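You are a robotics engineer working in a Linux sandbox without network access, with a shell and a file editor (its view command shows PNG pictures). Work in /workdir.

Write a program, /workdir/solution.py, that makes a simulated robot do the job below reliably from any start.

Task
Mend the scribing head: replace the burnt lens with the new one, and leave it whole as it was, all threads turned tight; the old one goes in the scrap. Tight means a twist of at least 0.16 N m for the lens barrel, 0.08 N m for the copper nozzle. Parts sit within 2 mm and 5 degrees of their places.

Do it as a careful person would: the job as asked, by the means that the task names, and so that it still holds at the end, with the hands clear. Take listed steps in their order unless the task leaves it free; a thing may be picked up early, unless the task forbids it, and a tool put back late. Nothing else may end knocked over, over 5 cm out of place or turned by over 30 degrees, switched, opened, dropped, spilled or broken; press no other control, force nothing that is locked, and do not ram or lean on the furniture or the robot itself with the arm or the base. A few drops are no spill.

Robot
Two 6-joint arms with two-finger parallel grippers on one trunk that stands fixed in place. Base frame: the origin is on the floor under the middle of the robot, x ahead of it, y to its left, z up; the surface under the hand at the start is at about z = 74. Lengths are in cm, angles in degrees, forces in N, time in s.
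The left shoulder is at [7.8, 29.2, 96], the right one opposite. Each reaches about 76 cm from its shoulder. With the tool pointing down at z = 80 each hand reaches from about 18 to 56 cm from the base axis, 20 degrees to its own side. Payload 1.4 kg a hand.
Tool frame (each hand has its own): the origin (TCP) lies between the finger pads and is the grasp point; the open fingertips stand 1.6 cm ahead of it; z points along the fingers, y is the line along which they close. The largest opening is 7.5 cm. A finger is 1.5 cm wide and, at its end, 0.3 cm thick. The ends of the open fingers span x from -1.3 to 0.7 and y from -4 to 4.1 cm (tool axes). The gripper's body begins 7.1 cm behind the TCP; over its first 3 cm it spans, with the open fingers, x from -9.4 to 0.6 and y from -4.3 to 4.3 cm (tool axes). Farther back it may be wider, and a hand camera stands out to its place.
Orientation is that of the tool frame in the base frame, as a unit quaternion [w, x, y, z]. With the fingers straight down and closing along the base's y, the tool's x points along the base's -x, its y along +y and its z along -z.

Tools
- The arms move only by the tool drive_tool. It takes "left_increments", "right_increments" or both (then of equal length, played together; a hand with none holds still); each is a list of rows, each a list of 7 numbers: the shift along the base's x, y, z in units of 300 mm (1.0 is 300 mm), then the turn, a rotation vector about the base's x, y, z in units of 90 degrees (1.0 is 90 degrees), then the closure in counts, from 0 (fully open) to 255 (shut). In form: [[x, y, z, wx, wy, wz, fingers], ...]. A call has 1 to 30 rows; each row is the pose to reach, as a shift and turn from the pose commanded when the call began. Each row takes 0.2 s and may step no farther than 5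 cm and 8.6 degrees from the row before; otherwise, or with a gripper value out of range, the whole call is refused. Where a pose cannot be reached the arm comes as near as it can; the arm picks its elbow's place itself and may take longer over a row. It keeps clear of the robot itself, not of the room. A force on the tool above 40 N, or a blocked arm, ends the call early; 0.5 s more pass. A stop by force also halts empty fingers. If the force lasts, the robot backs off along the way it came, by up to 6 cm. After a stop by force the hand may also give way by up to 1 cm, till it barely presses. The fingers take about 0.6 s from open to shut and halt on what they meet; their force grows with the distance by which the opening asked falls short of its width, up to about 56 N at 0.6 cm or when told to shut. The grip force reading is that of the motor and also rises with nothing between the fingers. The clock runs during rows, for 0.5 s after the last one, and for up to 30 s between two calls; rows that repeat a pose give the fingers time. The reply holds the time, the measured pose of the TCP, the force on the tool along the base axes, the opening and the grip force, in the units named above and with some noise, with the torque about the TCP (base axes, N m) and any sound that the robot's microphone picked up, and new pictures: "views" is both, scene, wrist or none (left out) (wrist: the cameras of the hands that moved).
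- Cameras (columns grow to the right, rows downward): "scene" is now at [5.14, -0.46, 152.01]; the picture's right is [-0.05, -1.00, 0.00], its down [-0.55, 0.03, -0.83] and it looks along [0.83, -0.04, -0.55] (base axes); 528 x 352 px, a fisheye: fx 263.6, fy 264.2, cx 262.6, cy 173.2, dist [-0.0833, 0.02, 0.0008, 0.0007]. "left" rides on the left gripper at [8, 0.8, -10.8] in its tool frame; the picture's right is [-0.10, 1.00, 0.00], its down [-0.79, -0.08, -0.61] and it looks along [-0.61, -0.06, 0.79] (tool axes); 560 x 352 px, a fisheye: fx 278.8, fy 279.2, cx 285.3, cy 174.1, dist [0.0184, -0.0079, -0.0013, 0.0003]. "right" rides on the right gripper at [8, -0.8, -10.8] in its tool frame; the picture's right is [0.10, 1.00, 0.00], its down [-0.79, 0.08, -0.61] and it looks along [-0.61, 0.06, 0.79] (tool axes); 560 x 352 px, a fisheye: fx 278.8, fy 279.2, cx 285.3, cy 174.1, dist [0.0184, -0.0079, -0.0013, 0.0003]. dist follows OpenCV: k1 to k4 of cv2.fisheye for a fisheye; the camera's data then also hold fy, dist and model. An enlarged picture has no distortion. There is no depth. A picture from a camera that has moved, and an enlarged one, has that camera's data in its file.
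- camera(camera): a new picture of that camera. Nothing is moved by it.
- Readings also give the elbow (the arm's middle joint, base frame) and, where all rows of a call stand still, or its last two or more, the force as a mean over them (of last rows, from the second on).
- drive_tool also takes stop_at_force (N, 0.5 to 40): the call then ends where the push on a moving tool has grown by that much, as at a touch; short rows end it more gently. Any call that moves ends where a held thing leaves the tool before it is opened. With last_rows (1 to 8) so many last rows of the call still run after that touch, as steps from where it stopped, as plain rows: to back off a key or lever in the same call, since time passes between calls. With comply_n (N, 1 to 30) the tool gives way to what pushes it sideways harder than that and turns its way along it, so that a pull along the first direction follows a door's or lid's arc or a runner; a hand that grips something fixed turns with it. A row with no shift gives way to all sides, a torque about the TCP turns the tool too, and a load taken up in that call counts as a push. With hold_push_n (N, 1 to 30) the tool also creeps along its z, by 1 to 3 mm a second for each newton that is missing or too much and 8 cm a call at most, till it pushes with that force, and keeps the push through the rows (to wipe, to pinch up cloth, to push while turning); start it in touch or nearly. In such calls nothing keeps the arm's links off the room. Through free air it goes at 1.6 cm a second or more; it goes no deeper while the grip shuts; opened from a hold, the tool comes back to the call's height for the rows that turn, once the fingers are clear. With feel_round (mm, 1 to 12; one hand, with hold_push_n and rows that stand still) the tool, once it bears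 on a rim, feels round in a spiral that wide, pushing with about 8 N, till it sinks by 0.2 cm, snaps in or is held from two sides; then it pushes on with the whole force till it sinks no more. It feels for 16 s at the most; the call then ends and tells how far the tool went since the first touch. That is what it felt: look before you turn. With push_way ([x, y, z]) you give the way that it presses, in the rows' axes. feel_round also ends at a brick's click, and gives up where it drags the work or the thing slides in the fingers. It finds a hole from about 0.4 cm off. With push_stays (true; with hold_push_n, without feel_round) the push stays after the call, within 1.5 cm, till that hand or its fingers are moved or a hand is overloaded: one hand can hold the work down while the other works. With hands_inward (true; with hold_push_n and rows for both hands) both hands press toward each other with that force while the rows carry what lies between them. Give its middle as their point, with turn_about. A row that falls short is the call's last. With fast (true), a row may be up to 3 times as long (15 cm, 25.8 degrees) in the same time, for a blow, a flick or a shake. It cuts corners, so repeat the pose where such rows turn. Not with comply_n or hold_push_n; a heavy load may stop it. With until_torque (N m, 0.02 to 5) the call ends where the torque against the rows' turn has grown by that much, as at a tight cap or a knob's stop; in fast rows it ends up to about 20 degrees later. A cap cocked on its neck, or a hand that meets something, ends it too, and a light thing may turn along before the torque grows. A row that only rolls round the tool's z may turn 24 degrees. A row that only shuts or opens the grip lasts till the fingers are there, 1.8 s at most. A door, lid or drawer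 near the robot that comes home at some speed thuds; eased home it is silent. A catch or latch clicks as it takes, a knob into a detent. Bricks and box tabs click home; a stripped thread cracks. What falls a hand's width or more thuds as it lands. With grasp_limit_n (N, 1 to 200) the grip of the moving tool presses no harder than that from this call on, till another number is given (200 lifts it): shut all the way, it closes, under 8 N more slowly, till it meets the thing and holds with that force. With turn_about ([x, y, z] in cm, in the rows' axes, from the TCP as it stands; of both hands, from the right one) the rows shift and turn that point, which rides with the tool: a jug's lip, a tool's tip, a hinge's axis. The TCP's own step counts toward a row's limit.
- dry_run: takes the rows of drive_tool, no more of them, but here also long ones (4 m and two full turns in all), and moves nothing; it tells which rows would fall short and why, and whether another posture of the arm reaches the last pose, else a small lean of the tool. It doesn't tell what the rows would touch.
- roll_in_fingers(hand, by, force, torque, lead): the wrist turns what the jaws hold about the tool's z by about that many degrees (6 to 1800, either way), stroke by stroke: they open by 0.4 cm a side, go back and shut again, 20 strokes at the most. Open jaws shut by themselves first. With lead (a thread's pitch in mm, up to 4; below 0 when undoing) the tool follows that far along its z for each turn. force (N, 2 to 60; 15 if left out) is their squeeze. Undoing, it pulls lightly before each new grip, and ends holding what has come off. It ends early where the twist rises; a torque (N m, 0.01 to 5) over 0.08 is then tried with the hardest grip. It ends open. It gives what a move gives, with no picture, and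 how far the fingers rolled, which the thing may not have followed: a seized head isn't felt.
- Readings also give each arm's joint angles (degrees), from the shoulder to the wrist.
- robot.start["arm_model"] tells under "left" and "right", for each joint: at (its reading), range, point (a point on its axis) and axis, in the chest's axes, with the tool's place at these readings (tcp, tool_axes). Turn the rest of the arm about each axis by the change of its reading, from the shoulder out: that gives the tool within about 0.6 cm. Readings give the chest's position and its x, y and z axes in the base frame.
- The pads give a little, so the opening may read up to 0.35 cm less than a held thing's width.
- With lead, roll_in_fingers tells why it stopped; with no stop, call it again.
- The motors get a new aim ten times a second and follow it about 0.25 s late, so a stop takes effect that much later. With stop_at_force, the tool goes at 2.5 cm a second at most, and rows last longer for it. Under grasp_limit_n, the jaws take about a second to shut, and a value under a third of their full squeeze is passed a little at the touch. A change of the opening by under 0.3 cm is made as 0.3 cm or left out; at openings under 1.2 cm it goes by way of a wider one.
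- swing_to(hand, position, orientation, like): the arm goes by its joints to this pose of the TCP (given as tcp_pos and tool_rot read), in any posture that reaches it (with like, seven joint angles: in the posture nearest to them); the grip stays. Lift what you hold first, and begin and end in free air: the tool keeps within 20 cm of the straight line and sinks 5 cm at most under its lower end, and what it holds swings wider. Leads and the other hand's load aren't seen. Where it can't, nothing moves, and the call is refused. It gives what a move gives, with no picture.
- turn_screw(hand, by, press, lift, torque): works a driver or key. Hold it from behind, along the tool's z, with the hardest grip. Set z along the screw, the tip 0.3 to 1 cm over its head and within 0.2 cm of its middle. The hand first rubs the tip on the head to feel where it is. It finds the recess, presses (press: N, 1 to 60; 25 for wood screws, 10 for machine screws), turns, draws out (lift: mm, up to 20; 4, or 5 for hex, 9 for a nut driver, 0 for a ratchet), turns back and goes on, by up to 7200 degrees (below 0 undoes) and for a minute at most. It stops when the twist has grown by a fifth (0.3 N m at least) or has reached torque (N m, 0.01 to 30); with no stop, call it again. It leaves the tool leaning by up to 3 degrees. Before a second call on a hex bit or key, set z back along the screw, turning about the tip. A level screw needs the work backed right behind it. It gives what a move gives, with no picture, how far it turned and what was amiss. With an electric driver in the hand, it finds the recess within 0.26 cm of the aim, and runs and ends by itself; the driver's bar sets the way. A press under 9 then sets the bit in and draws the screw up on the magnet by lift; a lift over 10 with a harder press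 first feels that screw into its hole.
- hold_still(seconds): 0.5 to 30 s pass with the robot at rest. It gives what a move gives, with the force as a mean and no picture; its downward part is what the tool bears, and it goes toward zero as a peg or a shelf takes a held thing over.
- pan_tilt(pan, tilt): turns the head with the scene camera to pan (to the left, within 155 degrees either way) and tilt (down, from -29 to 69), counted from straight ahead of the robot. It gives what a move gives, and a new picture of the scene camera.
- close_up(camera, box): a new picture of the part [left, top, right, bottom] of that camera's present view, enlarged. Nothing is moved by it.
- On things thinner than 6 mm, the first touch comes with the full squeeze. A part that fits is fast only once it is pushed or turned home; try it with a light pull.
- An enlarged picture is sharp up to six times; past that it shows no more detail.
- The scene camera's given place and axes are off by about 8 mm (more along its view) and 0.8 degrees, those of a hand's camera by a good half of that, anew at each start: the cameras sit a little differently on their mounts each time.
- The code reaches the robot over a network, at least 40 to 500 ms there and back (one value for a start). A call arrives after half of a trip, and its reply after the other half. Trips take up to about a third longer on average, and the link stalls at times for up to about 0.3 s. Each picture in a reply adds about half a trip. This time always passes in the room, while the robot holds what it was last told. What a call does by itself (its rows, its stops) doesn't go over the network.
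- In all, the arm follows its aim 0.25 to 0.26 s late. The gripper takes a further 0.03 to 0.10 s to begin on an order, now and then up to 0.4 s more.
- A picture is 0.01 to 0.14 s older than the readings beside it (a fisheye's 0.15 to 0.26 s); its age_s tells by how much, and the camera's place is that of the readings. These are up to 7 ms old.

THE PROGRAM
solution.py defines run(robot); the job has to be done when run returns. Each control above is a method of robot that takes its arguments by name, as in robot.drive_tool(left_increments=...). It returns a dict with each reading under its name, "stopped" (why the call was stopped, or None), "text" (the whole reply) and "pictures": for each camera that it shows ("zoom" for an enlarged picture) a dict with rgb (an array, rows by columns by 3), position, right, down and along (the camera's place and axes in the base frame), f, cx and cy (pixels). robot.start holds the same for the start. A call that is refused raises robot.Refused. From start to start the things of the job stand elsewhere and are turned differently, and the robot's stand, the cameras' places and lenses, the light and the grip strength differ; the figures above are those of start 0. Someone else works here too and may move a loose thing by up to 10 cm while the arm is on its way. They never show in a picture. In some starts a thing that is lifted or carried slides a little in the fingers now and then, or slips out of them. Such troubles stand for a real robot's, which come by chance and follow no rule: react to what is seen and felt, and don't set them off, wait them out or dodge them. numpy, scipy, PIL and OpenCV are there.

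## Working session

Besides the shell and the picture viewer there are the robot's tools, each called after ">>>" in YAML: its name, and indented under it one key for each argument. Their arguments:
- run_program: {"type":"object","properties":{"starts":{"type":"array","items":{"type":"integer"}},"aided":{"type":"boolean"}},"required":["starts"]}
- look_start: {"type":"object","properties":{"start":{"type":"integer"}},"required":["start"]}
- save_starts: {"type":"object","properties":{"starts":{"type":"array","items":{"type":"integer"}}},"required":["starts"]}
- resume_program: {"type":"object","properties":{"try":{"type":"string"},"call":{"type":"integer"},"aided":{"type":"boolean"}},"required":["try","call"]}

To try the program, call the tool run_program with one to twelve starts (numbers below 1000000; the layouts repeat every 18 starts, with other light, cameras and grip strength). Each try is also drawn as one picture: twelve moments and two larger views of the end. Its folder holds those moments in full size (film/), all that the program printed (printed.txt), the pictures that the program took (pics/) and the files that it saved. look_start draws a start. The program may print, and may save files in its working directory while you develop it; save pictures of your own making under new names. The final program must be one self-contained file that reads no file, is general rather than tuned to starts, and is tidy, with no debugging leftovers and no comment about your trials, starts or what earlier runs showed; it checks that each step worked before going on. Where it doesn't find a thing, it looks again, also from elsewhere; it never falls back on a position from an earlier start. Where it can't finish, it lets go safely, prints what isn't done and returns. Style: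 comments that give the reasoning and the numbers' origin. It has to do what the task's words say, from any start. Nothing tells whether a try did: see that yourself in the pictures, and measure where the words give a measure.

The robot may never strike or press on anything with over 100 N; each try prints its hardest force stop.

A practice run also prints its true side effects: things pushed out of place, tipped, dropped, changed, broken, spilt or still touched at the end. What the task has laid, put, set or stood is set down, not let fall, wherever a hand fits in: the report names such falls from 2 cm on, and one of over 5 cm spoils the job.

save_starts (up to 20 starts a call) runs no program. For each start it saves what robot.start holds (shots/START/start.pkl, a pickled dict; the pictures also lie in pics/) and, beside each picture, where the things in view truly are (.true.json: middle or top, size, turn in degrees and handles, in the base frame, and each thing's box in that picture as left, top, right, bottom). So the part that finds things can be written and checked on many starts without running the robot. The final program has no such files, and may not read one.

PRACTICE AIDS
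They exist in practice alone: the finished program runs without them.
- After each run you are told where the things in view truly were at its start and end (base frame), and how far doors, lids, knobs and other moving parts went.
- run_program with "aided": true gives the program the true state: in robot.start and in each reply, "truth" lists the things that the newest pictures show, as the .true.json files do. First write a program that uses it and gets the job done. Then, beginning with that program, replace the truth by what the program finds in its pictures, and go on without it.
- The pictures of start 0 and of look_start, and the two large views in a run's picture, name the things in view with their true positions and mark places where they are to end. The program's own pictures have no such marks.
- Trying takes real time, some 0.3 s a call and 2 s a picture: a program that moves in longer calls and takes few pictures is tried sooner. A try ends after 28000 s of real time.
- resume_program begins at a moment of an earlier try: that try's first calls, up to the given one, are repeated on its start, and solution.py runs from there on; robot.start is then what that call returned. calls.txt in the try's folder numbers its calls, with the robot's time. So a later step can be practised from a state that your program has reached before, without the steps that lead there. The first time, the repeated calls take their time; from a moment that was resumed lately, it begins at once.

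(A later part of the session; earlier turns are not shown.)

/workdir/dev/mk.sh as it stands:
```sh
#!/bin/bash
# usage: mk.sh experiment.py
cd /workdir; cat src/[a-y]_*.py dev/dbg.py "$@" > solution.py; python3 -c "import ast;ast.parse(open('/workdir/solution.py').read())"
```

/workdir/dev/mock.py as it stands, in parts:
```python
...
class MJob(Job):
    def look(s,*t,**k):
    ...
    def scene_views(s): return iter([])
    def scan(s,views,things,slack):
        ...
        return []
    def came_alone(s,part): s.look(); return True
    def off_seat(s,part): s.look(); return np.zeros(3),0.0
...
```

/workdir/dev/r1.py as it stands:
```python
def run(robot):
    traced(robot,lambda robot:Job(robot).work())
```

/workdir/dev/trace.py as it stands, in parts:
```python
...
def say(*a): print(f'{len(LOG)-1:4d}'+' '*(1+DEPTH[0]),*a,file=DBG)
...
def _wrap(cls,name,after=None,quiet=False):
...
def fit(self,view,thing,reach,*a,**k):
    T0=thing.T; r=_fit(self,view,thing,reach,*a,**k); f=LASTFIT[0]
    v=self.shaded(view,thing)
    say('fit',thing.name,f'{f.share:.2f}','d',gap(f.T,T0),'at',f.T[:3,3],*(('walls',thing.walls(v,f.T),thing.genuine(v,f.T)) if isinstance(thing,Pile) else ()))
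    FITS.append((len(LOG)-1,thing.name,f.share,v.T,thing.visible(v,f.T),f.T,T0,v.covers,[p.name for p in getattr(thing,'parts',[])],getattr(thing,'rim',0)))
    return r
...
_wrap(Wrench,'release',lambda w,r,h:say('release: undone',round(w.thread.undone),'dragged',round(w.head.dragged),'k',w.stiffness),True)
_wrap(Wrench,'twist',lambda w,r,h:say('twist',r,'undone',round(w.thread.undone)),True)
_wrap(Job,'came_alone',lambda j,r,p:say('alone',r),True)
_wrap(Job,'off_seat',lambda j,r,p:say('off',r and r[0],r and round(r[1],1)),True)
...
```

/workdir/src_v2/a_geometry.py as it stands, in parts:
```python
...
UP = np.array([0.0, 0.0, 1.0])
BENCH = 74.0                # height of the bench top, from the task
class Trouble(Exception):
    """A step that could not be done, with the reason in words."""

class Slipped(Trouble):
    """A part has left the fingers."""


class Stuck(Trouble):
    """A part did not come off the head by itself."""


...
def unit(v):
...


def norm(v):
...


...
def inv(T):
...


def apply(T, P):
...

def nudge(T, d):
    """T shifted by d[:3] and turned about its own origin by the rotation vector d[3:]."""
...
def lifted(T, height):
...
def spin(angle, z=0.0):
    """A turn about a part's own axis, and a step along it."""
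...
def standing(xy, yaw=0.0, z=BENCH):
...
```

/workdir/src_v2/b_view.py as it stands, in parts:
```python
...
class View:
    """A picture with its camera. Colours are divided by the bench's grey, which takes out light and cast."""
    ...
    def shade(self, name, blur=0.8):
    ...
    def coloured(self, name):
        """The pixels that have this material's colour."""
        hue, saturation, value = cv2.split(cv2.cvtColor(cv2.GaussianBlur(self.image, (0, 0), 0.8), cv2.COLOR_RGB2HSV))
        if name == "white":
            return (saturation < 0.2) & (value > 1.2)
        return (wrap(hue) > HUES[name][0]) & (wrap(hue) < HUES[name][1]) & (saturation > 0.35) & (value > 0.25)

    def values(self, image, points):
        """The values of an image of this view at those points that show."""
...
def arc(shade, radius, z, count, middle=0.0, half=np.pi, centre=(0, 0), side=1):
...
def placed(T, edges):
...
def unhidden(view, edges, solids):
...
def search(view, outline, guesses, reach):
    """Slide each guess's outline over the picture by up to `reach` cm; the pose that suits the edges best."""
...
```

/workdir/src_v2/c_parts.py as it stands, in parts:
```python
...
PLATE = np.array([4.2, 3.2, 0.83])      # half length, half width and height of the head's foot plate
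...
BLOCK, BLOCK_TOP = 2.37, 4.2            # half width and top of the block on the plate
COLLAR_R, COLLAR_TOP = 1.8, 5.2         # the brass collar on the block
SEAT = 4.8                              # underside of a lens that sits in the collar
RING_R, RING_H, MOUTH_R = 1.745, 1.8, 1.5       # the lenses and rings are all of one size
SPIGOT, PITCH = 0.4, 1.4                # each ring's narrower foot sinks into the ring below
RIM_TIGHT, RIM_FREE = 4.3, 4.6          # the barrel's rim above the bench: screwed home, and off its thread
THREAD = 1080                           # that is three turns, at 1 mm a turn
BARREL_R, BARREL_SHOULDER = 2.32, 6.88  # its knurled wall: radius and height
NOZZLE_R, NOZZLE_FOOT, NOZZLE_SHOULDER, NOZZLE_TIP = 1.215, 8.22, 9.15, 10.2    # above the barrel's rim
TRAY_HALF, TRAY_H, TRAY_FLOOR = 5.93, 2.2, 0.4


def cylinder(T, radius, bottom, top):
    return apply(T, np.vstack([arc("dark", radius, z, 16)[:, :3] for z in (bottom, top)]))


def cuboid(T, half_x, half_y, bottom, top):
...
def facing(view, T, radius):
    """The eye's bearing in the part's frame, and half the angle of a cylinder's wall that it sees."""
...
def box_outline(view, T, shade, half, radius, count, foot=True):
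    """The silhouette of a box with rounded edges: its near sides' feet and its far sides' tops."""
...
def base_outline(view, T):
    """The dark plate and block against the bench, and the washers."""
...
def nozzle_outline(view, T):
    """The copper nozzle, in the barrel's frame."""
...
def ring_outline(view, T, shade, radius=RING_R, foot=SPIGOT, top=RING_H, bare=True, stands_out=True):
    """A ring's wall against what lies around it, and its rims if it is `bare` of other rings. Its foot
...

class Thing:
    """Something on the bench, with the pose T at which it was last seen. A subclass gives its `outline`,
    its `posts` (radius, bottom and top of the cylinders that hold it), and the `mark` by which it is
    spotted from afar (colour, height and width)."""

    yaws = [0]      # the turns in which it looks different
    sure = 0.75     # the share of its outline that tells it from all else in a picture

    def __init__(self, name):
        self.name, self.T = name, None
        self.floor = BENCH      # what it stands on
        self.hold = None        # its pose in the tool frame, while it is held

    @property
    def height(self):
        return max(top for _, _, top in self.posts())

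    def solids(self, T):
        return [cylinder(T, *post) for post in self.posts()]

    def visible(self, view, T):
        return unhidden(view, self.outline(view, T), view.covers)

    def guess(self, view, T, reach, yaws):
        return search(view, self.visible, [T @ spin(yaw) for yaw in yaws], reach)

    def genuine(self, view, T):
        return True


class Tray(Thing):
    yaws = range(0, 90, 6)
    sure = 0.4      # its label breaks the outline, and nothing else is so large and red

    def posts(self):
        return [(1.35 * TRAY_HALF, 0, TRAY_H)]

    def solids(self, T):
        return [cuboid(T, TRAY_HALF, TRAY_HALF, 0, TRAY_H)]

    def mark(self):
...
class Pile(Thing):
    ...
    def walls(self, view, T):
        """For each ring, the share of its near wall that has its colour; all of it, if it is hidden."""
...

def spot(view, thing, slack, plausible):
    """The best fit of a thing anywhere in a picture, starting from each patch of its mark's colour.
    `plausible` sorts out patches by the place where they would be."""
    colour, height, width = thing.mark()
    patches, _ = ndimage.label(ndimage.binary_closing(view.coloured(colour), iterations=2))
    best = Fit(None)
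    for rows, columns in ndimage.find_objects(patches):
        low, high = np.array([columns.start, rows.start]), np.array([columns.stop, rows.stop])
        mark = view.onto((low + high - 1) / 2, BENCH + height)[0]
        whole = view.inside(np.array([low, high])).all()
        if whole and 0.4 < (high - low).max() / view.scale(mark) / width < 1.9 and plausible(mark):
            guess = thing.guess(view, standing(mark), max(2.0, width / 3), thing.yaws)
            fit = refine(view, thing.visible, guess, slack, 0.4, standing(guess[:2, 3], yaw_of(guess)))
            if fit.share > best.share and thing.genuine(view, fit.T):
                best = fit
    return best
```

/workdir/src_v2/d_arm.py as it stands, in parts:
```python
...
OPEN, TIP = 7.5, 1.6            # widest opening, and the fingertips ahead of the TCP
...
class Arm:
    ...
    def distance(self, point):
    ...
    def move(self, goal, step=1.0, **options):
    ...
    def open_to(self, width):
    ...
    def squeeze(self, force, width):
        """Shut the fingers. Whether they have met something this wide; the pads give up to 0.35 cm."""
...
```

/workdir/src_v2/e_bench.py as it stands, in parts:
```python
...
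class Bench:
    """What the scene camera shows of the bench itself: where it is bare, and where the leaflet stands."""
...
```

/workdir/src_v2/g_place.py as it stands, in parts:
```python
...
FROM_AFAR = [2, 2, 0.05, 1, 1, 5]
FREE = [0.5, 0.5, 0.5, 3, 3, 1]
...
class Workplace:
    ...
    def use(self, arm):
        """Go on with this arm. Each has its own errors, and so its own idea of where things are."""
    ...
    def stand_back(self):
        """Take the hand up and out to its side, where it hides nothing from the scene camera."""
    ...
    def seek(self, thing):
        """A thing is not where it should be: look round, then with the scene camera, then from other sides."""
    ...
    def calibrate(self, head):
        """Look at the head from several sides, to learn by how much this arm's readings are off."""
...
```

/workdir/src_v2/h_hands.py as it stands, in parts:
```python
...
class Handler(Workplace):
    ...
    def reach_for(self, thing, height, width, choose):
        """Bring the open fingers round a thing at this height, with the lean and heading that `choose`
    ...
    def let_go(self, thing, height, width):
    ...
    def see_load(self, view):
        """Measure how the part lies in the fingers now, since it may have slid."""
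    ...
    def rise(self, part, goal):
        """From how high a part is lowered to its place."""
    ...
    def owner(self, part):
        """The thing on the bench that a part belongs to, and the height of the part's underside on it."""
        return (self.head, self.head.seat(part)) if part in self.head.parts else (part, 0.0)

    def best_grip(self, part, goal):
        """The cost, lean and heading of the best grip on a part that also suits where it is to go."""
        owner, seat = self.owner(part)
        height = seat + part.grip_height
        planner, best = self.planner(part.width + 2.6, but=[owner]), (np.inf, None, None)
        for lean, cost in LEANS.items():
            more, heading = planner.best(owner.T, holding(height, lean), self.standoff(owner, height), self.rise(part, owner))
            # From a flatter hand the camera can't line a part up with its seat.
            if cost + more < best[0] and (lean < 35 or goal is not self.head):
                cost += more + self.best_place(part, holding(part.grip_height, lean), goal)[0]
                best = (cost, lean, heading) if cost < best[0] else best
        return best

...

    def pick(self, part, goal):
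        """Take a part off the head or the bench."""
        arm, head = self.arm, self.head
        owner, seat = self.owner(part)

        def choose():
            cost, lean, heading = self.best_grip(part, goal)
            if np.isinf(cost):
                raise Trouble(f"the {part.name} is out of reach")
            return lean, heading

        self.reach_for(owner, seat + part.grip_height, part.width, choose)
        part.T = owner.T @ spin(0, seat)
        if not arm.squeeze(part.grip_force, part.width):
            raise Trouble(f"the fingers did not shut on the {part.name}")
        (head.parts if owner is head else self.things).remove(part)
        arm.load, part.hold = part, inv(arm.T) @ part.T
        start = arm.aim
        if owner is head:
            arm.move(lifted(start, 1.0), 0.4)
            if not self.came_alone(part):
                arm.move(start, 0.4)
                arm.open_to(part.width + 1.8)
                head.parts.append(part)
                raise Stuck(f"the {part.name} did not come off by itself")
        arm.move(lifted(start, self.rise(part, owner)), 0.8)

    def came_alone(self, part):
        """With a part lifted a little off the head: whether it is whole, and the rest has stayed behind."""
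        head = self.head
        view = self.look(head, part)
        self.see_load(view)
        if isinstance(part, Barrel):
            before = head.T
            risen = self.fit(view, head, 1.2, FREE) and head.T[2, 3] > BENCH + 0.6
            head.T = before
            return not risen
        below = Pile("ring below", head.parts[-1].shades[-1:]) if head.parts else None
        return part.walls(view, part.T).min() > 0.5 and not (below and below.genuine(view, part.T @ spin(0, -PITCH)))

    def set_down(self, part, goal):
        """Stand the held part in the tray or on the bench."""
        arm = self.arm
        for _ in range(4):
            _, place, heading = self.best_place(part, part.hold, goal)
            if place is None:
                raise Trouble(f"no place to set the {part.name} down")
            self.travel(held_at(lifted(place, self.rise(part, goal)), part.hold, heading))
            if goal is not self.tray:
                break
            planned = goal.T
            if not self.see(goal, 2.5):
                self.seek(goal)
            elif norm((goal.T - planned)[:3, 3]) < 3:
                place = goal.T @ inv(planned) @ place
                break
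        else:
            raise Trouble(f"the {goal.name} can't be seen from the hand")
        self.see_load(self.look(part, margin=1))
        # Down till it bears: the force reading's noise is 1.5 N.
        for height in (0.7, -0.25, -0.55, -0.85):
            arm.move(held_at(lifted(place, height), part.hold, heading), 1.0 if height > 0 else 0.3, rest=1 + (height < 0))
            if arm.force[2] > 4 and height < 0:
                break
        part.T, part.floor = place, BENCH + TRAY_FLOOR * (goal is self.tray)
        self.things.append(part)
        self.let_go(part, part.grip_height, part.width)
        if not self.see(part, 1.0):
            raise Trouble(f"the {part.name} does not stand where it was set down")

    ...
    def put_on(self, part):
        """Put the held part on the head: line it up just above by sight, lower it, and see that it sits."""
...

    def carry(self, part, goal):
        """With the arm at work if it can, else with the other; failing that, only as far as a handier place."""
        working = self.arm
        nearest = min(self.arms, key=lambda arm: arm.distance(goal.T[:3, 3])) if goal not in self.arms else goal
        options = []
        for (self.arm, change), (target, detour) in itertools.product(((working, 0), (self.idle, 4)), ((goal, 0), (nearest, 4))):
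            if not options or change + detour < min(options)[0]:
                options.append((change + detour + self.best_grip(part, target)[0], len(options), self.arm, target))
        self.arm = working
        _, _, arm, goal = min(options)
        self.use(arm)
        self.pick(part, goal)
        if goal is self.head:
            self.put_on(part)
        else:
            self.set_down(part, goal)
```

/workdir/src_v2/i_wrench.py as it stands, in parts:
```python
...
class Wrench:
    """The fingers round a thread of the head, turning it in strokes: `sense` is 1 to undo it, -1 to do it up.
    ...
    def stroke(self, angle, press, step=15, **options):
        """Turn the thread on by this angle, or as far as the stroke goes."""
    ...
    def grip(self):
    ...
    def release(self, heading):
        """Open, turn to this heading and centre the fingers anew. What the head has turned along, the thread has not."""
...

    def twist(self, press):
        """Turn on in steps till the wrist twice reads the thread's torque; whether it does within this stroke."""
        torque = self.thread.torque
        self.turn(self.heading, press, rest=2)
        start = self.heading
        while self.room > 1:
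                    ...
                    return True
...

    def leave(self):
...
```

```bash
cd /workdir; python3 - <<'E'
import re
def sub(path, old, new, count=1):
    s=open(path).read(); assert old in s, (path, old[:60]); open(path,'w').write(s.replace(old,new,count))

sub('src/a_geometry.py','''class Slipped(Trouble):
    """A part has left the fingers."""


class Stuck(Trouble):
    """A part did not come off the head by itself."""
''','''class Slipped(Trouble):
    """A part has left the fingers."""
''')
sub('src/b_view.py','''        if name == "white":
            return (saturation < 0.2) & (value > 1.2)
''','''        if name == "white":     # in shadow it is no lighter than the bench, but always 0.08 to 0.11 warmer
            return (hue < 75) & (saturation > 0.045) & (saturation < 0.25) & (value > 0.85)
''')

s=open('src/c_parts.py').read()
a=s.index('class Thing:'); b=s.index('def spot(')
new='''class Thing:
    """Something on the bench, with the pose T at which it was last seen. A subclass gives its `outline`,
    its `posts` (radius, bottom and top of the cylinders that hold it), and the `mark` by which it is
    spotted from afar (colour, height and width)."""

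    yaws = [0]      # the turns in which it looks different
    sure = 0.75     # the share of its outline that tells it from all else in a picture
    rings = ()      # the lenses and rings that it holds, from the bottom up
    T = None
    floor = BENCH   # what it stands on
    hold = None     # its pose in the tool frame, while it is held

    @property
    def height(self):
        return max(top for _, _, top in self.posts())

    def solids(self, T):
        return [cylinder(T, *post) for post in self.posts()]

    def seat(self, part):
        """How high on this thing a part's underside lies, or would lie if it were put on."""
        return PITCH * len([ring for ring in self.rings if ring not in part.rings])

    def visible(self, view, T):
        return unhidden(view, self.outline(view, T), view.covers)

    def guess(self, view, T, reach, yaws):
        return search(view, self.visible, [T @ spin(yaw) for yaw in yaws], reach)

    def genuine(self, view, T):
        return True


class Tray(Thing):
    name = "scrap tray"
    yaws = range(0, 90, 6)
    sure = 0.4      # its label breaks the outline, and nothing else is so large and red

    def posts(self):
        return [(1.35 * TRAY_HALF, 0, TRAY_H)]

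    def solids(self, T):
        return [cuboid(T, TRAY_HALF, TRAY_HALF, 0, TRAY_H)]

    def mark(self):
        return "red", TRAY_H / 2, 2.4 * TRAY_HALF

    def outline(self, view, T):
        return placed(T, box_outline(view, T, "red", np.array([TRAY_HALF, TRAY_HALF, TRAY_H]), 0.2, 20))


class Barrel(Thing):
    """The barrel with the nozzle on it. Held 4.2 cm above its rim, the nozzle's tip just clears the palm."""

    name = "barrel"
    width, grip_height, grip_force = 2 * BARREL_R, 4.2, 45
    depth = SEAT + SPIGOT + 4 * PITCH - RIM_FREE        # how far it goes down over the stack

    def posts(self):
        return [(BARREL_R, 0, BARREL_SHOULDER), (NOZZLE_R, BARREL_SHOULDER, NOZZLE_TIP)]

    def mark(self):
        return "copper", NOZZLE_SHOULDER, 2 * NOZZLE_R

    def outline(self, view, T):
        """Grey metal hardly shows against the bench: what does is the nozzle, and the rim before the head."""
        bearing, half = facing(view, T, BARREL_R)
        rim = placed(T, [arc("light", BARREL_R, 0, 30 * (T[2, 3] > BENCH + 3.5), bearing, 0.9 * half)])
        return np.vstack([nozzle_outline(view, T), rim])


class Pile(Thing):
    """One or more rings, nested from the bottom up. The fingers take the lowest, and the others ride on it."""

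    # The fingertips end 0.7 cm under the grip: half a centimetre clear of the ring below.
    width, grip_height, grip_force, depth = 2 * RING_R, 1.6, 15, SPIGOT

    def __init__(self, rings):
        self.rings = list(rings)

    @property
    def name(self):
        return self.rings[0] + " with what is on it" * (len(self.rings) > 1)

    def posts(self):
        return [(RING_R, SPIGOT, SPIGOT + PITCH * len(self.rings))]

    def mark(self):
        return RINGS[self.rings[-1]], PITCH * len(self.rings), 2.2 * RING_R

    def outline(self, view, T):
        in_collar = abs(T[2, 3] - BENCH - SEAT) < 0.7
        return np.vstack([ring_outline(view, T @ spin(0, PITCH * level), RINGS[ring], bare=ring == self.rings[-1],
                                       stands_out=not (RINGS[ring] == "brass" and in_collar))
                          for level, ring in enumerate(self.rings)])

    def genuine(self, view, T):
        """Each ring's near wall has its colour, as far as it shows, and a bare lens has the right glass:
        the burnt one is scorched orange from 0.5 to 1 cm off its middle, the new one is pale blue."""
        bearing, _ = facing(view, T, RING_R)
        wall = np.vstack([arc("dark", RING_R, z, 9, bearing, 0.7)[:, :3] for z in (0.8, 1.1, 1.4)])
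        for level, ring in enumerate(self.rings):
            coloured = view.values(view.coloured(RINGS[ring]), apply(T @ spin(0, PITCH * level), wall))
            if len(coloured) > 5 and coloured.mean() < 0.5:
                return False
        glass = view.values(view.shade("copper"), apply(T, arc("dark", 0.75, 1.2, 16)[:, :3]))
        return self.rings[-1] not in (BURNT, NEW) or len(glass) < 8 or (np.median(glass) > 0.15) == (self.rings[-1] == BURNT)


class Thread:
    """A part that screws on to the head: its width, the height at which to grip it, the twist to give it
    and the push that keeps the head from turning along."""

    def __init__(self, name, width, height, torque, press):
        self.name, self.width, self.height, self.torque, self.press = name, width, height, torque, press
        self.undone = 0.0       # degrees
        self.tight = False      # whether it has been felt to be tight


class Head(Thing):
    """The base with its collar, the rings in the collar and the barrel, if that is on."""

    name = "head"
    yaws = range(0, 180, 6)

    def __init__(self, rings, barrel):
        self.rings, self.barrel = list(rings), barrel
        # The torque reading errs by up to 0.1 N m, so each twist is well over what the task asks.
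        self.thread = Thread("barrel", Barrel.width, RIM_TIGHT + Barrel.grip_height + 0.15, 0.45, 15)
        self.nozzle = Thread("nozzle", 2 * NOZZLE_R, RIM_TIGHT + NOZZLE_FOOT + 0.75, 0.2, 8)
        self.dragged = 0.0      # degrees by which the hand has turned the whole head

    @property
    def rim(self):
        return np.interp(self.thread.undone, [0, THREAD], [RIM_TIGHT, RIM_FREE])

    @property
    def top(self):
        """What shows on the base. The barrel hides the rings."""
        return self.barrel or (Pile(self.rings) if self.rings else None)

    def seat(self, part):
        return self.rim if isinstance(part, Barrel) else SEAT + super().seat(part)

    def posts(self):
        posts, top = [(norm(PLATE[:2]), 0, PLATE[2]), (1.4 * BLOCK, 0, BLOCK_TOP), (COLLAR_R, BLOCK_TOP, COLLAR_TOP)], self.top
        return posts + [(radius, self.seat(top) + low, self.seat(top) + high) for radius, low, high in (top.posts() if top else [])]

    def mark(self):
        if not self.top:
            return "brass", COLLAR_TOP, 2 * COLLAR_R
        colour, height, width = self.top.mark()
        return colour, self.seat(self.top) + height, width

    def outline(self, view, T):
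        # Each layer hides what lies below it.
        edges, top = unhidden(view, base_outline(view, T), [cylinder(T, COLLAR_R, BLOCK_TOP, COLLAR_TOP)]), self.top
        edges = np.vstack([edges, ring_outline(view, T, "brass", COLLAR_R, BLOCK_TOP - 0.02, COLLAR_TOP, not top)])
        if top:
            seat = T @ spin(0, self.seat(top))
            edges = np.vstack([unhidden(view, edges, top.solids(seat)), top.outline(view, seat)])
        return edges

    def guess(self, view, T, reach, yaws):
        """A camera that is a few degrees off sees the nozzle beside its place, so it is sought by itself."""
        if reach < 2 or not self.barrel:
            return super().guess(view, T, reach, yaws)

        def base(view, T):
            edges = self.visible(view, T)
            return edges[apply(inv(T), edges[:, :3])[:, 2] < BLOCK_TOP + 0.05]

        foot = search(view, base, [T @ spin(yaw) for yaw in yaws], reach)
        barrel = search(view, nozzle_outline, [T @ spin(0, self.rim)], reach)
        axis = unit(apply(barrel, UP * NOZZLE_SHOULDER) - foot[:3, 3])
        return nudge(foot, np.r_[0, 0, 0, np.degrees(np.cross(foot[:3, 2], axis))])


'''
s=s[:a]+new+s[b:]
s=s.replace('''TRAY_HALF, TRAY_H, TRAY_FLOOR = 5.93, 2.2, 0.4
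''','''TRAY_HALF, TRAY_H, TRAY_FLOOR = 5.93, 2.2, 0.4

BURNT, NEW = "burnt lens", "new lens"
ABOVE_LENS = ["spacer ring", "cover window", "gas ring"]        # from the bottom up, as on the leaflet
RINGS = {BURNT: "brass", NEW: "brass", **dict(zip(ABOVE_LENS, ("white", "red", "blue")))}
''')
open('src/c_parts.py','w').write(s)

sub('src/h_hands.py','''        """The thing on the bench that a part belongs to, and the height of the part's underside on it."""
        return (self.head, self.head.seat(part)) if part in self.head.parts else (part, 0.0)
''','''        """The thing on the bench that a part belongs to."""
        if part is self.head.barrel:
            return self.head
        return next(thing for thing in self.things if thing is part or set(thing.rings) & set(part.rings))
''')
sub('src/h_hands.py','''        owner, seat = self.owner(part)
        height = seat + part.grip_height
''','''        owner = self.owner(part)
        height = owner.seat(part) + part.grip_height
''')
s=open('src/h_hands.py').read()
a=s.index('    def pick(self'); b=s.index('    def set_down(')
s=s[:a]+'''    def pick(self, part, goal):
        """Take a part off the head, a pile or the bench."""
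        arm, owner = self.arm, self.owner(part)

        def choose():
            cost, lean, heading = self.best_grip(part, goal)
            if np.isinf(cost):
                raise Trouble(f"the {part.name} is out of reach")
            return lean, heading

        self.reach_for(owner, owner.seat(part) + part.grip_height, part.width, choose)
        part.T = owner.T @ spin(0, owner.seat(part))
        if not arm.squeeze(part.grip_force, part.width):
            raise Trouble(f"the fingers did not shut on the {part.name}")
        start, rest = arm.aim, owner is self.head or owner.seat(part) > 0
        if rest:
            owner.give(part)
        else:
            self.things.remove(owner)
        arm.load, part.hold = part, inv(arm.T) @ part.T
        if rest:
            arm.move(lifted(start, 1.0), 0.4)
            if self.came_along(owner, part):
                arm.move(start, 0.4)
                owner.take(part)
                self.let_go(owner, owner.seat(part) + part.grip_height, part.width)
                if part is self.head.barrel:
                    self.head.thread.undone -= 360
                raise Trouble(f"the {owner.name} came along with the {part.name}")
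        arm.move(lifted(start, self.rise(part, owner)), 0.8)

    def came_along(self, owner, part):
        """With a part lifted by a centimetre: whether what it stood on has risen with it."""
        view, before = self.look(owner, part), owner.T
        self.see_load(view)
        risen = self.fit(view, owner, 1.2, FREE) and owner.T[2, 3] > before[2, 3] + 0.5
        owner.T = before
        return risen

'''+s[b:]
s=s.replace("        head.parts.append(part)\n","        head.take(part)\n")
a=s.index('    def carry(self')
s=s[:a]+'''    def carry(self, part, goal):
        """With the arm at work if it can, else with the other; failing that, only as far as a handier place."""
        working = self.arm
        nearest = goal if goal in self.arms else min(self.arms, key=lambda arm: arm.distance(goal.T[:3, 3]))
        options = [(0, working, goal), (4, working, nearest), (4, self.idle, goal), (8, self.idle, nearest)]
        best = (np.inf, working, goal)
        for cost, arm, target in options:
            if cost < best[0]:
                self.arm = arm      # on trial
                cost += self.best_grip(part, target)[0]
                best = (cost, arm, target) if cost < best[0] else best
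        self.arm = working
        _, arm, goal = best
        self.use(arm)
        self.pick(part, goal)
        if goal is self.head:
            self.put_on(part)
        else:
            self.set_down(part, goal)


'''
open('src/h_hands.py','w').write(s)

sub('src/c_parts.py','''    def visible(self, view, T):
        return unhidden(view, self.outline(view, T), view.covers)
''','''    def give(self, part):
        self.rings = [ring for ring in self.rings if ring not in part.rings]

    def take(self, part):
        self.rings = [*self.rings, *part.rings]

    def visible(self, view, T):
        return unhidden(view, self.outline(view, T), view.covers)
''')
sub('src/c_parts.py','''    def posts(self):
        posts, top = [(norm(PLATE''','''    def give(self, part):
        super().give(part)
        self.barrel = None

    def take(self, part):
        super().take(part)
        self.barrel = part if isinstance(part, Barrel) else None

    def posts(self):
        posts, top = [(norm(PLATE''')
sub('src/i_wrench.py','''    def twist(self, press):
        """Turn on in steps till the wrist twice reads the thread's torque; whether it does within this stroke."""
        torque = self.thread.torque
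''','''    def twist(self):
        """Turn on in steps till the wrist twice reads the thread's torque; whether it does within this stroke."""
        torque, press = self.thread.torque, self.thread.press
''')
E
cat > src/j_job.py <<'E'
# ---------------------------------------------------------------- the job

class Job(Handler):
    WHOLE = [NEW, *ABOVE_LENS]

    def __init__(self, robot):
        super().__init__(robot)
        self.barrel = Barrel()
        self.head, self.tray = Head([BURNT, *ABOVE_LENS], self.barrel), Tray()
        self.things = [self.head, self.tray, Pile([NEW])]

    def survey(self):
        for self.arm in self.arms:
            self.stand_back()
        self.overview = View(self.robot.pan_tilt(pan=0, tilt=62)["pictures"]["scene"])
        first, second = itertools.tee(self.scene_views())
        if self.scan(first, [self.head], FROM_AFAR):
            raise Trouble("the head is nowhere to be seen")
        self.bench = Bench(self.overview, self.head)
        missing = self.scan(second, self.things[1:], FROM_AFAR)
        self.arm = min(self.arms, key=lambda arm: arm.distance(self.head.T[:3, 3]))
        self.calibrate(self.head)
        for thing in missing:
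            self.seek(thing)

    def wrench(self, thread, sense):
        self.use(min(self.arms, key=lambda arm: arm.distance(self.head.T[:3, 3]) - 6 * (arm is self.arm)))
        return Wrench(self, thread, sense)

    def unscrew(self):
        """Breaking the thread loose takes 0.25 N m, turning it on 0.05. It is turned 70 degrees beyond its end."""
        thread = self.head.thread
        wrench = self.wrench(thread, 1)
        for _ in range(20):
            wrench.grip()
            if thread.undone < 20:
                wrench.stroke(30, 18, 5)
            wrench.stroke(THREAD + 70 - thread.undone, 11)
            last = thread.undone > THREAD + 50
            wrench.release(wrench.middle if last else wrench.ends[0])
            if last and thread.undone > THREAD + 30:
                return wrench.leave()
        raise Trouble("the barrel does not come loose")

    def tighten(self, thread):
        """Run a thread down by count, and feel for its seat over the last 50 degrees."""
        wrench = self.wrench(thread, -1)
        for _ in range(20):
            wrench.grip()
            if thread.undone > 51:
                wrench.stroke(thread.undone - 50, 11, until_torque=0.35)
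            thread.tight = wrench.room > 1 and wrench.twist()
            wrench.release(wrench.middle if thread.tight else wrench.ends[0])
            if thread.tight and abs(self.head.dragged) > 12:
                # The whole head is turned back as it stood, with its weight off the bench, and tried again.
                wrench.grip()
                wrench.stroke(self.head.dragged, -3, 5)
                wrench.release(wrench.middle)
            elif thread.tight:
                return wrench.leave()
            elif thread.undone < -720:
                break
        raise Trouble(f"the {thread.name} does not come tight")

    def step(self):
        """Do the next thing that is to be done; whether there was any."""
        head = self.head
        right = len(list(itertools.takewhile(bool, map(str.__eq__, head.rings, self.WHOLE))))
        if head.barrel and right < len(self.WHOLE):
            if head.thread.undone < THREAD:
                self.unscrew()
            else:
                self.carry(self.barrel, self.arm)
        elif right < len(head.rings):
            # The rings are lifted off the burnt lens only on the bench. There it slides aside if they
            # rub on it, while in the collar it would be tipped out.
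            self.carry(Pile(head.rings[right:]), self.arm)
        elif right < len(self.WHOLE):
            rings = self.owner(Pile(self.WHOLE[right:right + 1])).rings
            self.carry(Pile(rings[rings.index(self.WHOLE[right]):]), head)
        elif not head.barrel:
            head.thread.undone = THREAD
            self.carry(self.barrel, head)
        elif not (head.thread.tight and head.nozzle.tight):
            self.tighten(head.nozzle if head.thread.tight else head.thread)
        elif self.owner(Pile([BURNT])).floor == BENCH:
            self.carry(Pile([BURNT]), self.tray)
        else:
            return False
        return True

    def recover(self, trouble):
        arm = self.arm
        if not isinstance(trouble, Slipped):
            raise trouble
        part = arm.load
        part.T, part.floor = standing((arm.T @ part.hold)[:2, 3]), BENCH
        arm.open_to(OPEN)
        self.things.append(part)
        if arm.T[2, 3] < 90:
            arm.move(lifted(arm.aim, 90 - arm.T[2, 3]), 3)
        self.seek(part)

    def work(self):
        self.survey()
        for _ in range(20):
            try:
                if not self.step():
                    break
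            except Trouble as trouble:
                self.recover(trouble)
        self.stand_back()


E
python3 - <<'E'
def sub(path, old, new, count=1):
    s=open(path).read(); assert old in s, (path, old[:60]); open(path,'w').write(s.replace(old,new,count))
sub('/workdir/dev/trace.py',"*(('walls',thing.walls(v,f.T),thing.genuine(v,f.T)) if isinstance(thing,Pile) else ())","*(('genuine',thing.genuine(v,f.T)) if isinstance(thing,Pile) else ())")
sub('/workdir/dev/trace.py',"[p.name for p in getattr(thing,'parts',[])]","(list(thing.rings),bool(getattr(thing,'barrel',0)))")
sub('/workdir/dev/trace.py',"lambda w,r,h:say('twist'","lambda w,r:say('twist'")
sub('/workdir/dev/trace.py',"_wrap(Job,'came_alone',lambda j,r,p:say('alone',r),True)","_wrap(Job,'came_along',lambda j,r,o,p:say('along',r),True)")
sub('/workdir/dev/mock.py',"def came_alone(s,part): s.look(); return True","def came_along(s,o,part): s.look(); return False")
E
cd dev; OMP_NUM_THREADS=1 python3 mock.py q 0 1 2 3 4 5 6 7 8 > /tmp/m1.txt 2>&1 & OMP_NUM_THREADS=1 python3 mock.py q 9 10 11 12 13 14 15 16 17 > /tmp/m2.txt 2>&1; wait; cat /tmp/m1.txt /tmp/m2.txt | cut -c1-600
```

```text
0 left ok 20s rows 888 calls 133 looks 58 
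1 right ok 17s rows 930 calls 127 looks 56 
2 right ok 18s rows 910 calls 127 looks 56 
3 right ok 20s rows 913 calls 130 looks 57 
4 right ok 21s rows 963 calls 127 looks 56 
5 left ok 21s rows 891 calls 133 looks 58 
6 left ok 17s rows 895 calls 133 looks 58 
7 left ok 19s rows 906 calls 133 looks 58 
8 right ok 26s rows 966 calls 130 looks 57 
9 right ok 21s rows 986 calls 139 looks 61 
10 right ok 17s rows 916 calls 127 looks 56 
11 right ok 19s rows 921 calls 127 looks 56 
12 right ok 19s rows 911 calls 127 looks 56 
13 left ok 16s rows 894 calls 133 looks 58 
14 right ok 19s rows 916 calls 127 looks 56 
15 right ok 22s rows 914 calls 127 looks 56 
16 right ok 19s rows 923 calls 127 looks 56 
17 right ok 20s rows 897 calls 127 looks 56 
```

```bash
cd /workdir; dev/mk.sh dev/trace.py dev/r1.py
```

```text
(no output)
```

>>> run_program:
  starts: [54,55,57,58,62,63]
  aided: true

```text
start 54: the program ran to its end; ended at 398 s after 260 calls; force stops 0; side effects: none; picture: runs/019_start54/film.png
truly, at the start (base frame, cm): scribing head middle [46.8, 2.8, 76.6], turned -51.0 degrees; lens middle [47.1, -7.6, 74.9], turned -57.0 degrees; lens barrel middle [46.8, 2.8, 82.7], turned -51.0 degrees; copper nozzle middle [46.8, 2.8, 87.5], turned -51.0 degrees; scrap top [48.6, 22.3, 74.4], turned 54.0 degrees; scrap tray middle [48.6, 22.3, 75.1], turned -126.0 degrees; lens coaster middle [48.5, -16.0, 74.3], turned -90.0 degrees; green hose plug middle [36.1, 48.3, 74.7], turned -180.0 degrees; red hose plug middle [40.3, 46.8, 74.7], turned -180.0 degrees; yellow hose plug middle [44.5, 48.3, 74.7], turned -180.0 degrees; white hose plug middle [48.7, 46.8, 74.7], turned -180.0 degrees; leaflet middle [67.0, 1.0, 88.3], turned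 -90.0 degrees
truly, at the end (base frame, cm): scribing head middle [47.0, 2.5, 76.6], turned -57.0 degrees; lens middle [47.0, 2.5, 79.7], turned -47.0 degrees; lens barrel middle [47.0, 2.5, 82.7], turned 5.0 degrees; copper nozzle middle [47.0, 2.5, 87.5], turned 5.0 degrees; burnt lens middle [48.4, 22.3, 75.3], turned -25.0 degrees; scrap top [48.6, 22.3, 74.4], turned 54.0 degrees; green hose plug middle [36.1, 48.3, 74.7], turned -180.0 degrees; red hose plug middle [40.3, 46.8, 74.7], turned -180.0 degrees; yellow hose plug middle [44.5, 48.3, 74.7], turned -180.0 degrees; white hose plug middle [48.7, 46.8, 74.7], turned -180.0 degrees; scrap tray middle [48.6, 22.3, 75.1], turned -126.0 degrees; blue hose plug middle [52.9, 48.3, 74.7], turned -180.0 degrees; lens coaster middle [48.5, -16.0, 74.3], turned -90.0 degrees

start 55: the program ran to its end; ended at 422 s after 257 calls; force stops 0; side effects: none; picture: runs/019_start55/film.png
truly, at the start (base frame, cm): scribing head middle [33.2, -6.2, 76.6], turned -47.0 degrees; lens middle [50.5, -28.8, 74.9], turned 18.0 degrees; lens barrel middle [33.2, -6.2, 82.7], turned -47.0 degrees; copper nozzle middle [33.2, -6.2, 87.5], turned -47.0 degrees; scrap top [40.7, 15.5, 74.4], turned 96.0 degrees; lens coaster middle [43.5, -21.0, 74.3], turned -90.0 degrees; scrap tray middle [40.7, 15.5, 75.1], turned -84.0 degrees; leaflet middle [61.4, -0.3, 88.3], turned -88.0 degrees; red hose plug middle [35.3, 41.8, 74.7], turned -180.0 degrees; green hose plug middle [31.1, 43.3, 74.7], turned -180.0 degrees
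truly, at the end (base frame, cm): scribing head middle [33.3, -6.0, 76.6], turned -49.0 degrees; lens middle [33.3, -6.1, 79.7], turned 57.0 degrees; lens barrel middle [33.3, -6.0, 82.7], turned 27.0 degrees; copper nozzle middle [33.3, -6.0, 87.5], turned 27.0 degrees; burnt lens middle [41.0, 15.4, 75.3], turned -52.0 degrees; scrap top [40.7, 15.6, 74.4], turned 96.0 degrees; green hose plug middle [31.1, 43.3, 74.7], turned -180.0 degrees; red hose plug middle [35.3, 41.8, 74.7], turned -180.0 degrees; yellow hose plug middle [39.5, 43.3, 74.7], turned -180.0 degrees; white hose plug middle [43.7, 41.8, 74.7], turned -180.0 degrees; blue hose plug middle [47.9, 43.3, 74.7], turned -180.0 degrees; lens coaster middle [43.5, -21.0, 74.3], turned -90.0 degrees; scrap tray middle [40.7, 15.6, 75.1], turned -84.0 degrees

start 57: the program ran to its end; ended at 493 s after 276 calls; force stops 0; side effects: none; picture: runs/019_start57/film.png
truly, at the start (base frame, cm): scribing head middle [47.1, -8.3, 76.6], turned -146.0 degrees; lens middle [52.9, -21.8, 74.9], turned 159.0 degrees; lens barrel middle [47.1, -8.3, 82.7], turned -146.0 degrees; copper nozzle middle [47.1, -8.3, 87.5], turned -146.0 degrees; scrap top [45.8, 7.3, 74.4], turned 116.0 degrees; scrap tray middle [45.8, 7.3, 75.1], turned -64.0 degrees; lens coaster middle [48.5, -31.0, 74.3], turned -90.0 degrees; green hose plug middle [36.1, 33.3, 74.7], turned -180.0 degrees; leaflet middle [66.3, -14.3, 88.3], turned -91.0 degrees; red hose plug middle [40.3, 31.8, 74.7], turned -180.0 degrees; yellow hose plug middle [44.5, 33.3, 74.7], turned -180.0 degrees; white hose plug middle [48.7, 31.8, 74.7], turned -180.0 degrees
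truly, at the end (base frame, cm): scribing head middle [47.2, -8.2, 76.6], turned -147.0 degrees; lens middle [47.1, -8.2, 79.7], turned 176.0 degrees; lens barrel middle [47.2, -8.2, 82.7], turned -85.0 degrees; copper nozzle middle [47.2, -8.2, 87.5], turned -86.0 degrees; burnt lens middle [44.0, 6.4, 75.3], turned -129.0 degrees; scrap top [45.8, 7.3, 74.4], turned 116.0 degrees; green hose plug middle [36.1, 33.3, 74.7], turned -180.0 degrees; red hose plug middle [40.3, 31.8, 74.7], turned -180.0 degrees; yellow hose plug middle [44.5, 33.3, 74.7], turned -180.0 degrees; white hose plug middle [48.7, 31.8, 74.7], turned -180.0 degrees; lens coaster middle [48.5, -31.0, 74.3], turned -90.0 degrees; blue hose plug middle [52.9, 33.3, 74.7], turned -180.0 degrees; scrap tray middle [45.8, 7.3, 75.1], turned -64.0 degrees

start 58: the program ran to its end; ended at 440 s after 284 calls; force stops 0; side effects: none; picture: runs/019_start58/film.png
truly, at the start (base frame, cm): scribing head middle [26.5, -18.7, 76.6], turned -86.0 degrees; lens middle [42.3, -16.5, 74.9], turned -119.0 degrees; lens barrel middle [26.5, -18.7, 82.7], turned -86.0 degrees; copper nozzle middle [26.5, -18.7, 87.5], turned -86.0 degrees; scrap top [34.1, 7.9, 74.4], turned 85.0 degrees; red hose plug middle [30.3, 36.8, 74.7], turned -180.0 degrees; yellow hose plug middle [34.5, 38.3, 74.7], turned -180.0 degrees; green hose plug middle [26.1, 38.3, 74.7], turned -180.0 degrees; white hose plug middle [38.7, 36.8, 74.7], turned -180.0 degrees; blue hose plug middle [42.9, 38.3, 74.7], turned -180.0 degrees; lens coaster middle [38.5, -26.0, 74.3], turned -90.0 degrees; scrap tray middle [34.1, 7.9, 75.1], turned -95.0 degrees; leaflet middle [55.8, -13.0, 88.3], turned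 -91.0 degrees
truly, at the end (base frame, cm): scribing head middle [26.7, -18.6, 76.6], turned -86.0 degrees; lens middle [26.7, -18.6, 79.7], turned -95.0 degrees; lens barrel middle [26.7, -18.6, 82.7], turned -13.0 degrees; copper nozzle middle [26.7, -18.6, 87.5], turned -13.0 degrees; burnt lens middle [34.0, 7.8, 75.3], turned -171.0 degrees; scrap top [34.1, 7.9, 74.4], turned 85.0 degrees; green hose plug middle [26.1, 38.3, 74.7], turned -180.0 degrees; red hose plug middle [30.3, 36.8, 74.7], turned -180.0 degrees; yellow hose plug middle [34.5, 38.3, 74.7], turned -180.0 degrees; white hose plug middle [38.7, 36.8, 74.7], turned -180.0 degrees; blue hose plug middle [42.9, 38.3, 74.7], turned -180.0 degrees; lens coaster middle [38.5, -26.0, 74.3], turned -90.0 degrees; leaflet middle [55.8, -13.0, 88.3], turned -91.0 degrees; scrap tray middle [34.1, 7.9, 75.1], turned -95.0 degrees

start 62: the program ran to its end; ended at 445 s after 275 calls; force stops 0; side effects: none; picture: runs/019_start62/film.png
truly, at the start (base frame, cm): scribing head middle [48.2, -7.2, 76.6], turned -90.0 degrees; lens middle [61.4, -13.5, 74.9], turned -154.0 degrees; lens barrel middle [48.2, -7.2, 82.7], turned -90.0 degrees; copper nozzle middle [48.2, -7.2, 87.5], turned -90.0 degrees; scrap top [56.3, 9.1, 74.4], turned 83.0 degrees; scrap tray middle [56.3, 9.1, 75.1], turned -97.0 degrees; green hose plug middle [46.1, 33.3, 74.7], turned -180.0 degrees; red hose plug middle [50.3, 31.8, 74.7], turned -180.0 degrees; lens coaster middle [58.5, -31.0, 74.3], turned -90.0 degrees
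truly, at the end (base frame, cm): scribing head middle [48.5, -7.1, 76.6], turned -84.0 degrees; lens barrel middle [48.5, -7.1, 82.7], turned -21.0 degrees; copper nozzle middle [48.5, -7.1, 87.5], turned -21.0 degrees; burnt lens middle [54.3, 7.7, 75.3], turned -73.0 degrees; scrap top [56.3, 9.1, 74.4], turned 83.0 degrees; green hose plug middle [46.1, 33.3, 74.7], turned -180.0 degrees; red hose plug middle [50.3, 31.8, 74.7], turned -180.0 degrees; yellow hose plug middle [54.5, 33.3, 74.7], turned -180.0 degrees; lens coaster middle [58.5, -31.0, 74.3], turned -90.0 degrees; white hose plug middle [58.7, 31.8, 74.7], turned -180.0 degrees; blue hose plug middle [62.9, 33.3, 74.7], turned -180.0 degrees

start 63: the program ran to its end; ended at 436 s after 280 calls; force stops 0; side effects: none; picture: runs/019_start63/film.png
truly, at the start (base frame, cm): scribing head middle [48.9, -9.5, 76.6], turned -61.0 degrees; lens middle [68.4, -8.0, 74.9], turned 19.0 degrees; lens barrel middle [48.9, -9.5, 82.7], turned -61.0 degrees; copper nozzle middle [48.9, -9.5, 87.5], turned -61.0 degrees; scrap top [39.1, 5.8, 74.4], turned 104.0 degrees; scrap tray middle [39.1, 5.8, 75.1], turned -76.0 degrees; red hose plug middle [20.2, 22.7, 74.7], turned -135.0 degrees; green hose plug middle [16.2, 20.8, 74.7], turned -135.0 degrees; yellow hose plug middle [22.1, 26.7, 74.7], turned -135.0 degrees; white hose plug middle [26.2, 28.6, 74.7], turned -135.0 degrees; blue hose plug middle [28.1, 32.7, 74.7], turned -135.0 degrees
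truly, at the end (base frame, cm): scribing head middle [49.1, -9.4, 76.6], turned -64.0 degrees; lens middle [49.1, -9.5, 79.7], turned 39.0 degrees; lens barrel middle [49.1, -9.4, 82.7], turned 5.0 degrees; copper nozzle middle [49.1, -9.4, 87.5], turned 5.0 degrees; burnt lens middle [39.3, 5.6, 75.3], turned -23.0 degrees; scrap top [39.1, 5.8, 74.4], turned 104.0 degrees; blue hose plug middle [28.1, 32.7, 74.7], turned -135.0 degrees; white hose plug middle [26.2, 28.6, 74.7], turned -135.0 degrees; yellow hose plug middle [22.1, 26.7, 74.7], turned -135.0 degrees; red hose plug middle [20.2, 22.7, 74.7], turned -135.0 degrees; green hose plug middle [16.2, 20.8, 74.7], turned -135.0 degrees; scrap tray middle [39.1, 5.8, 75.1], turned -76.0 degrees
```

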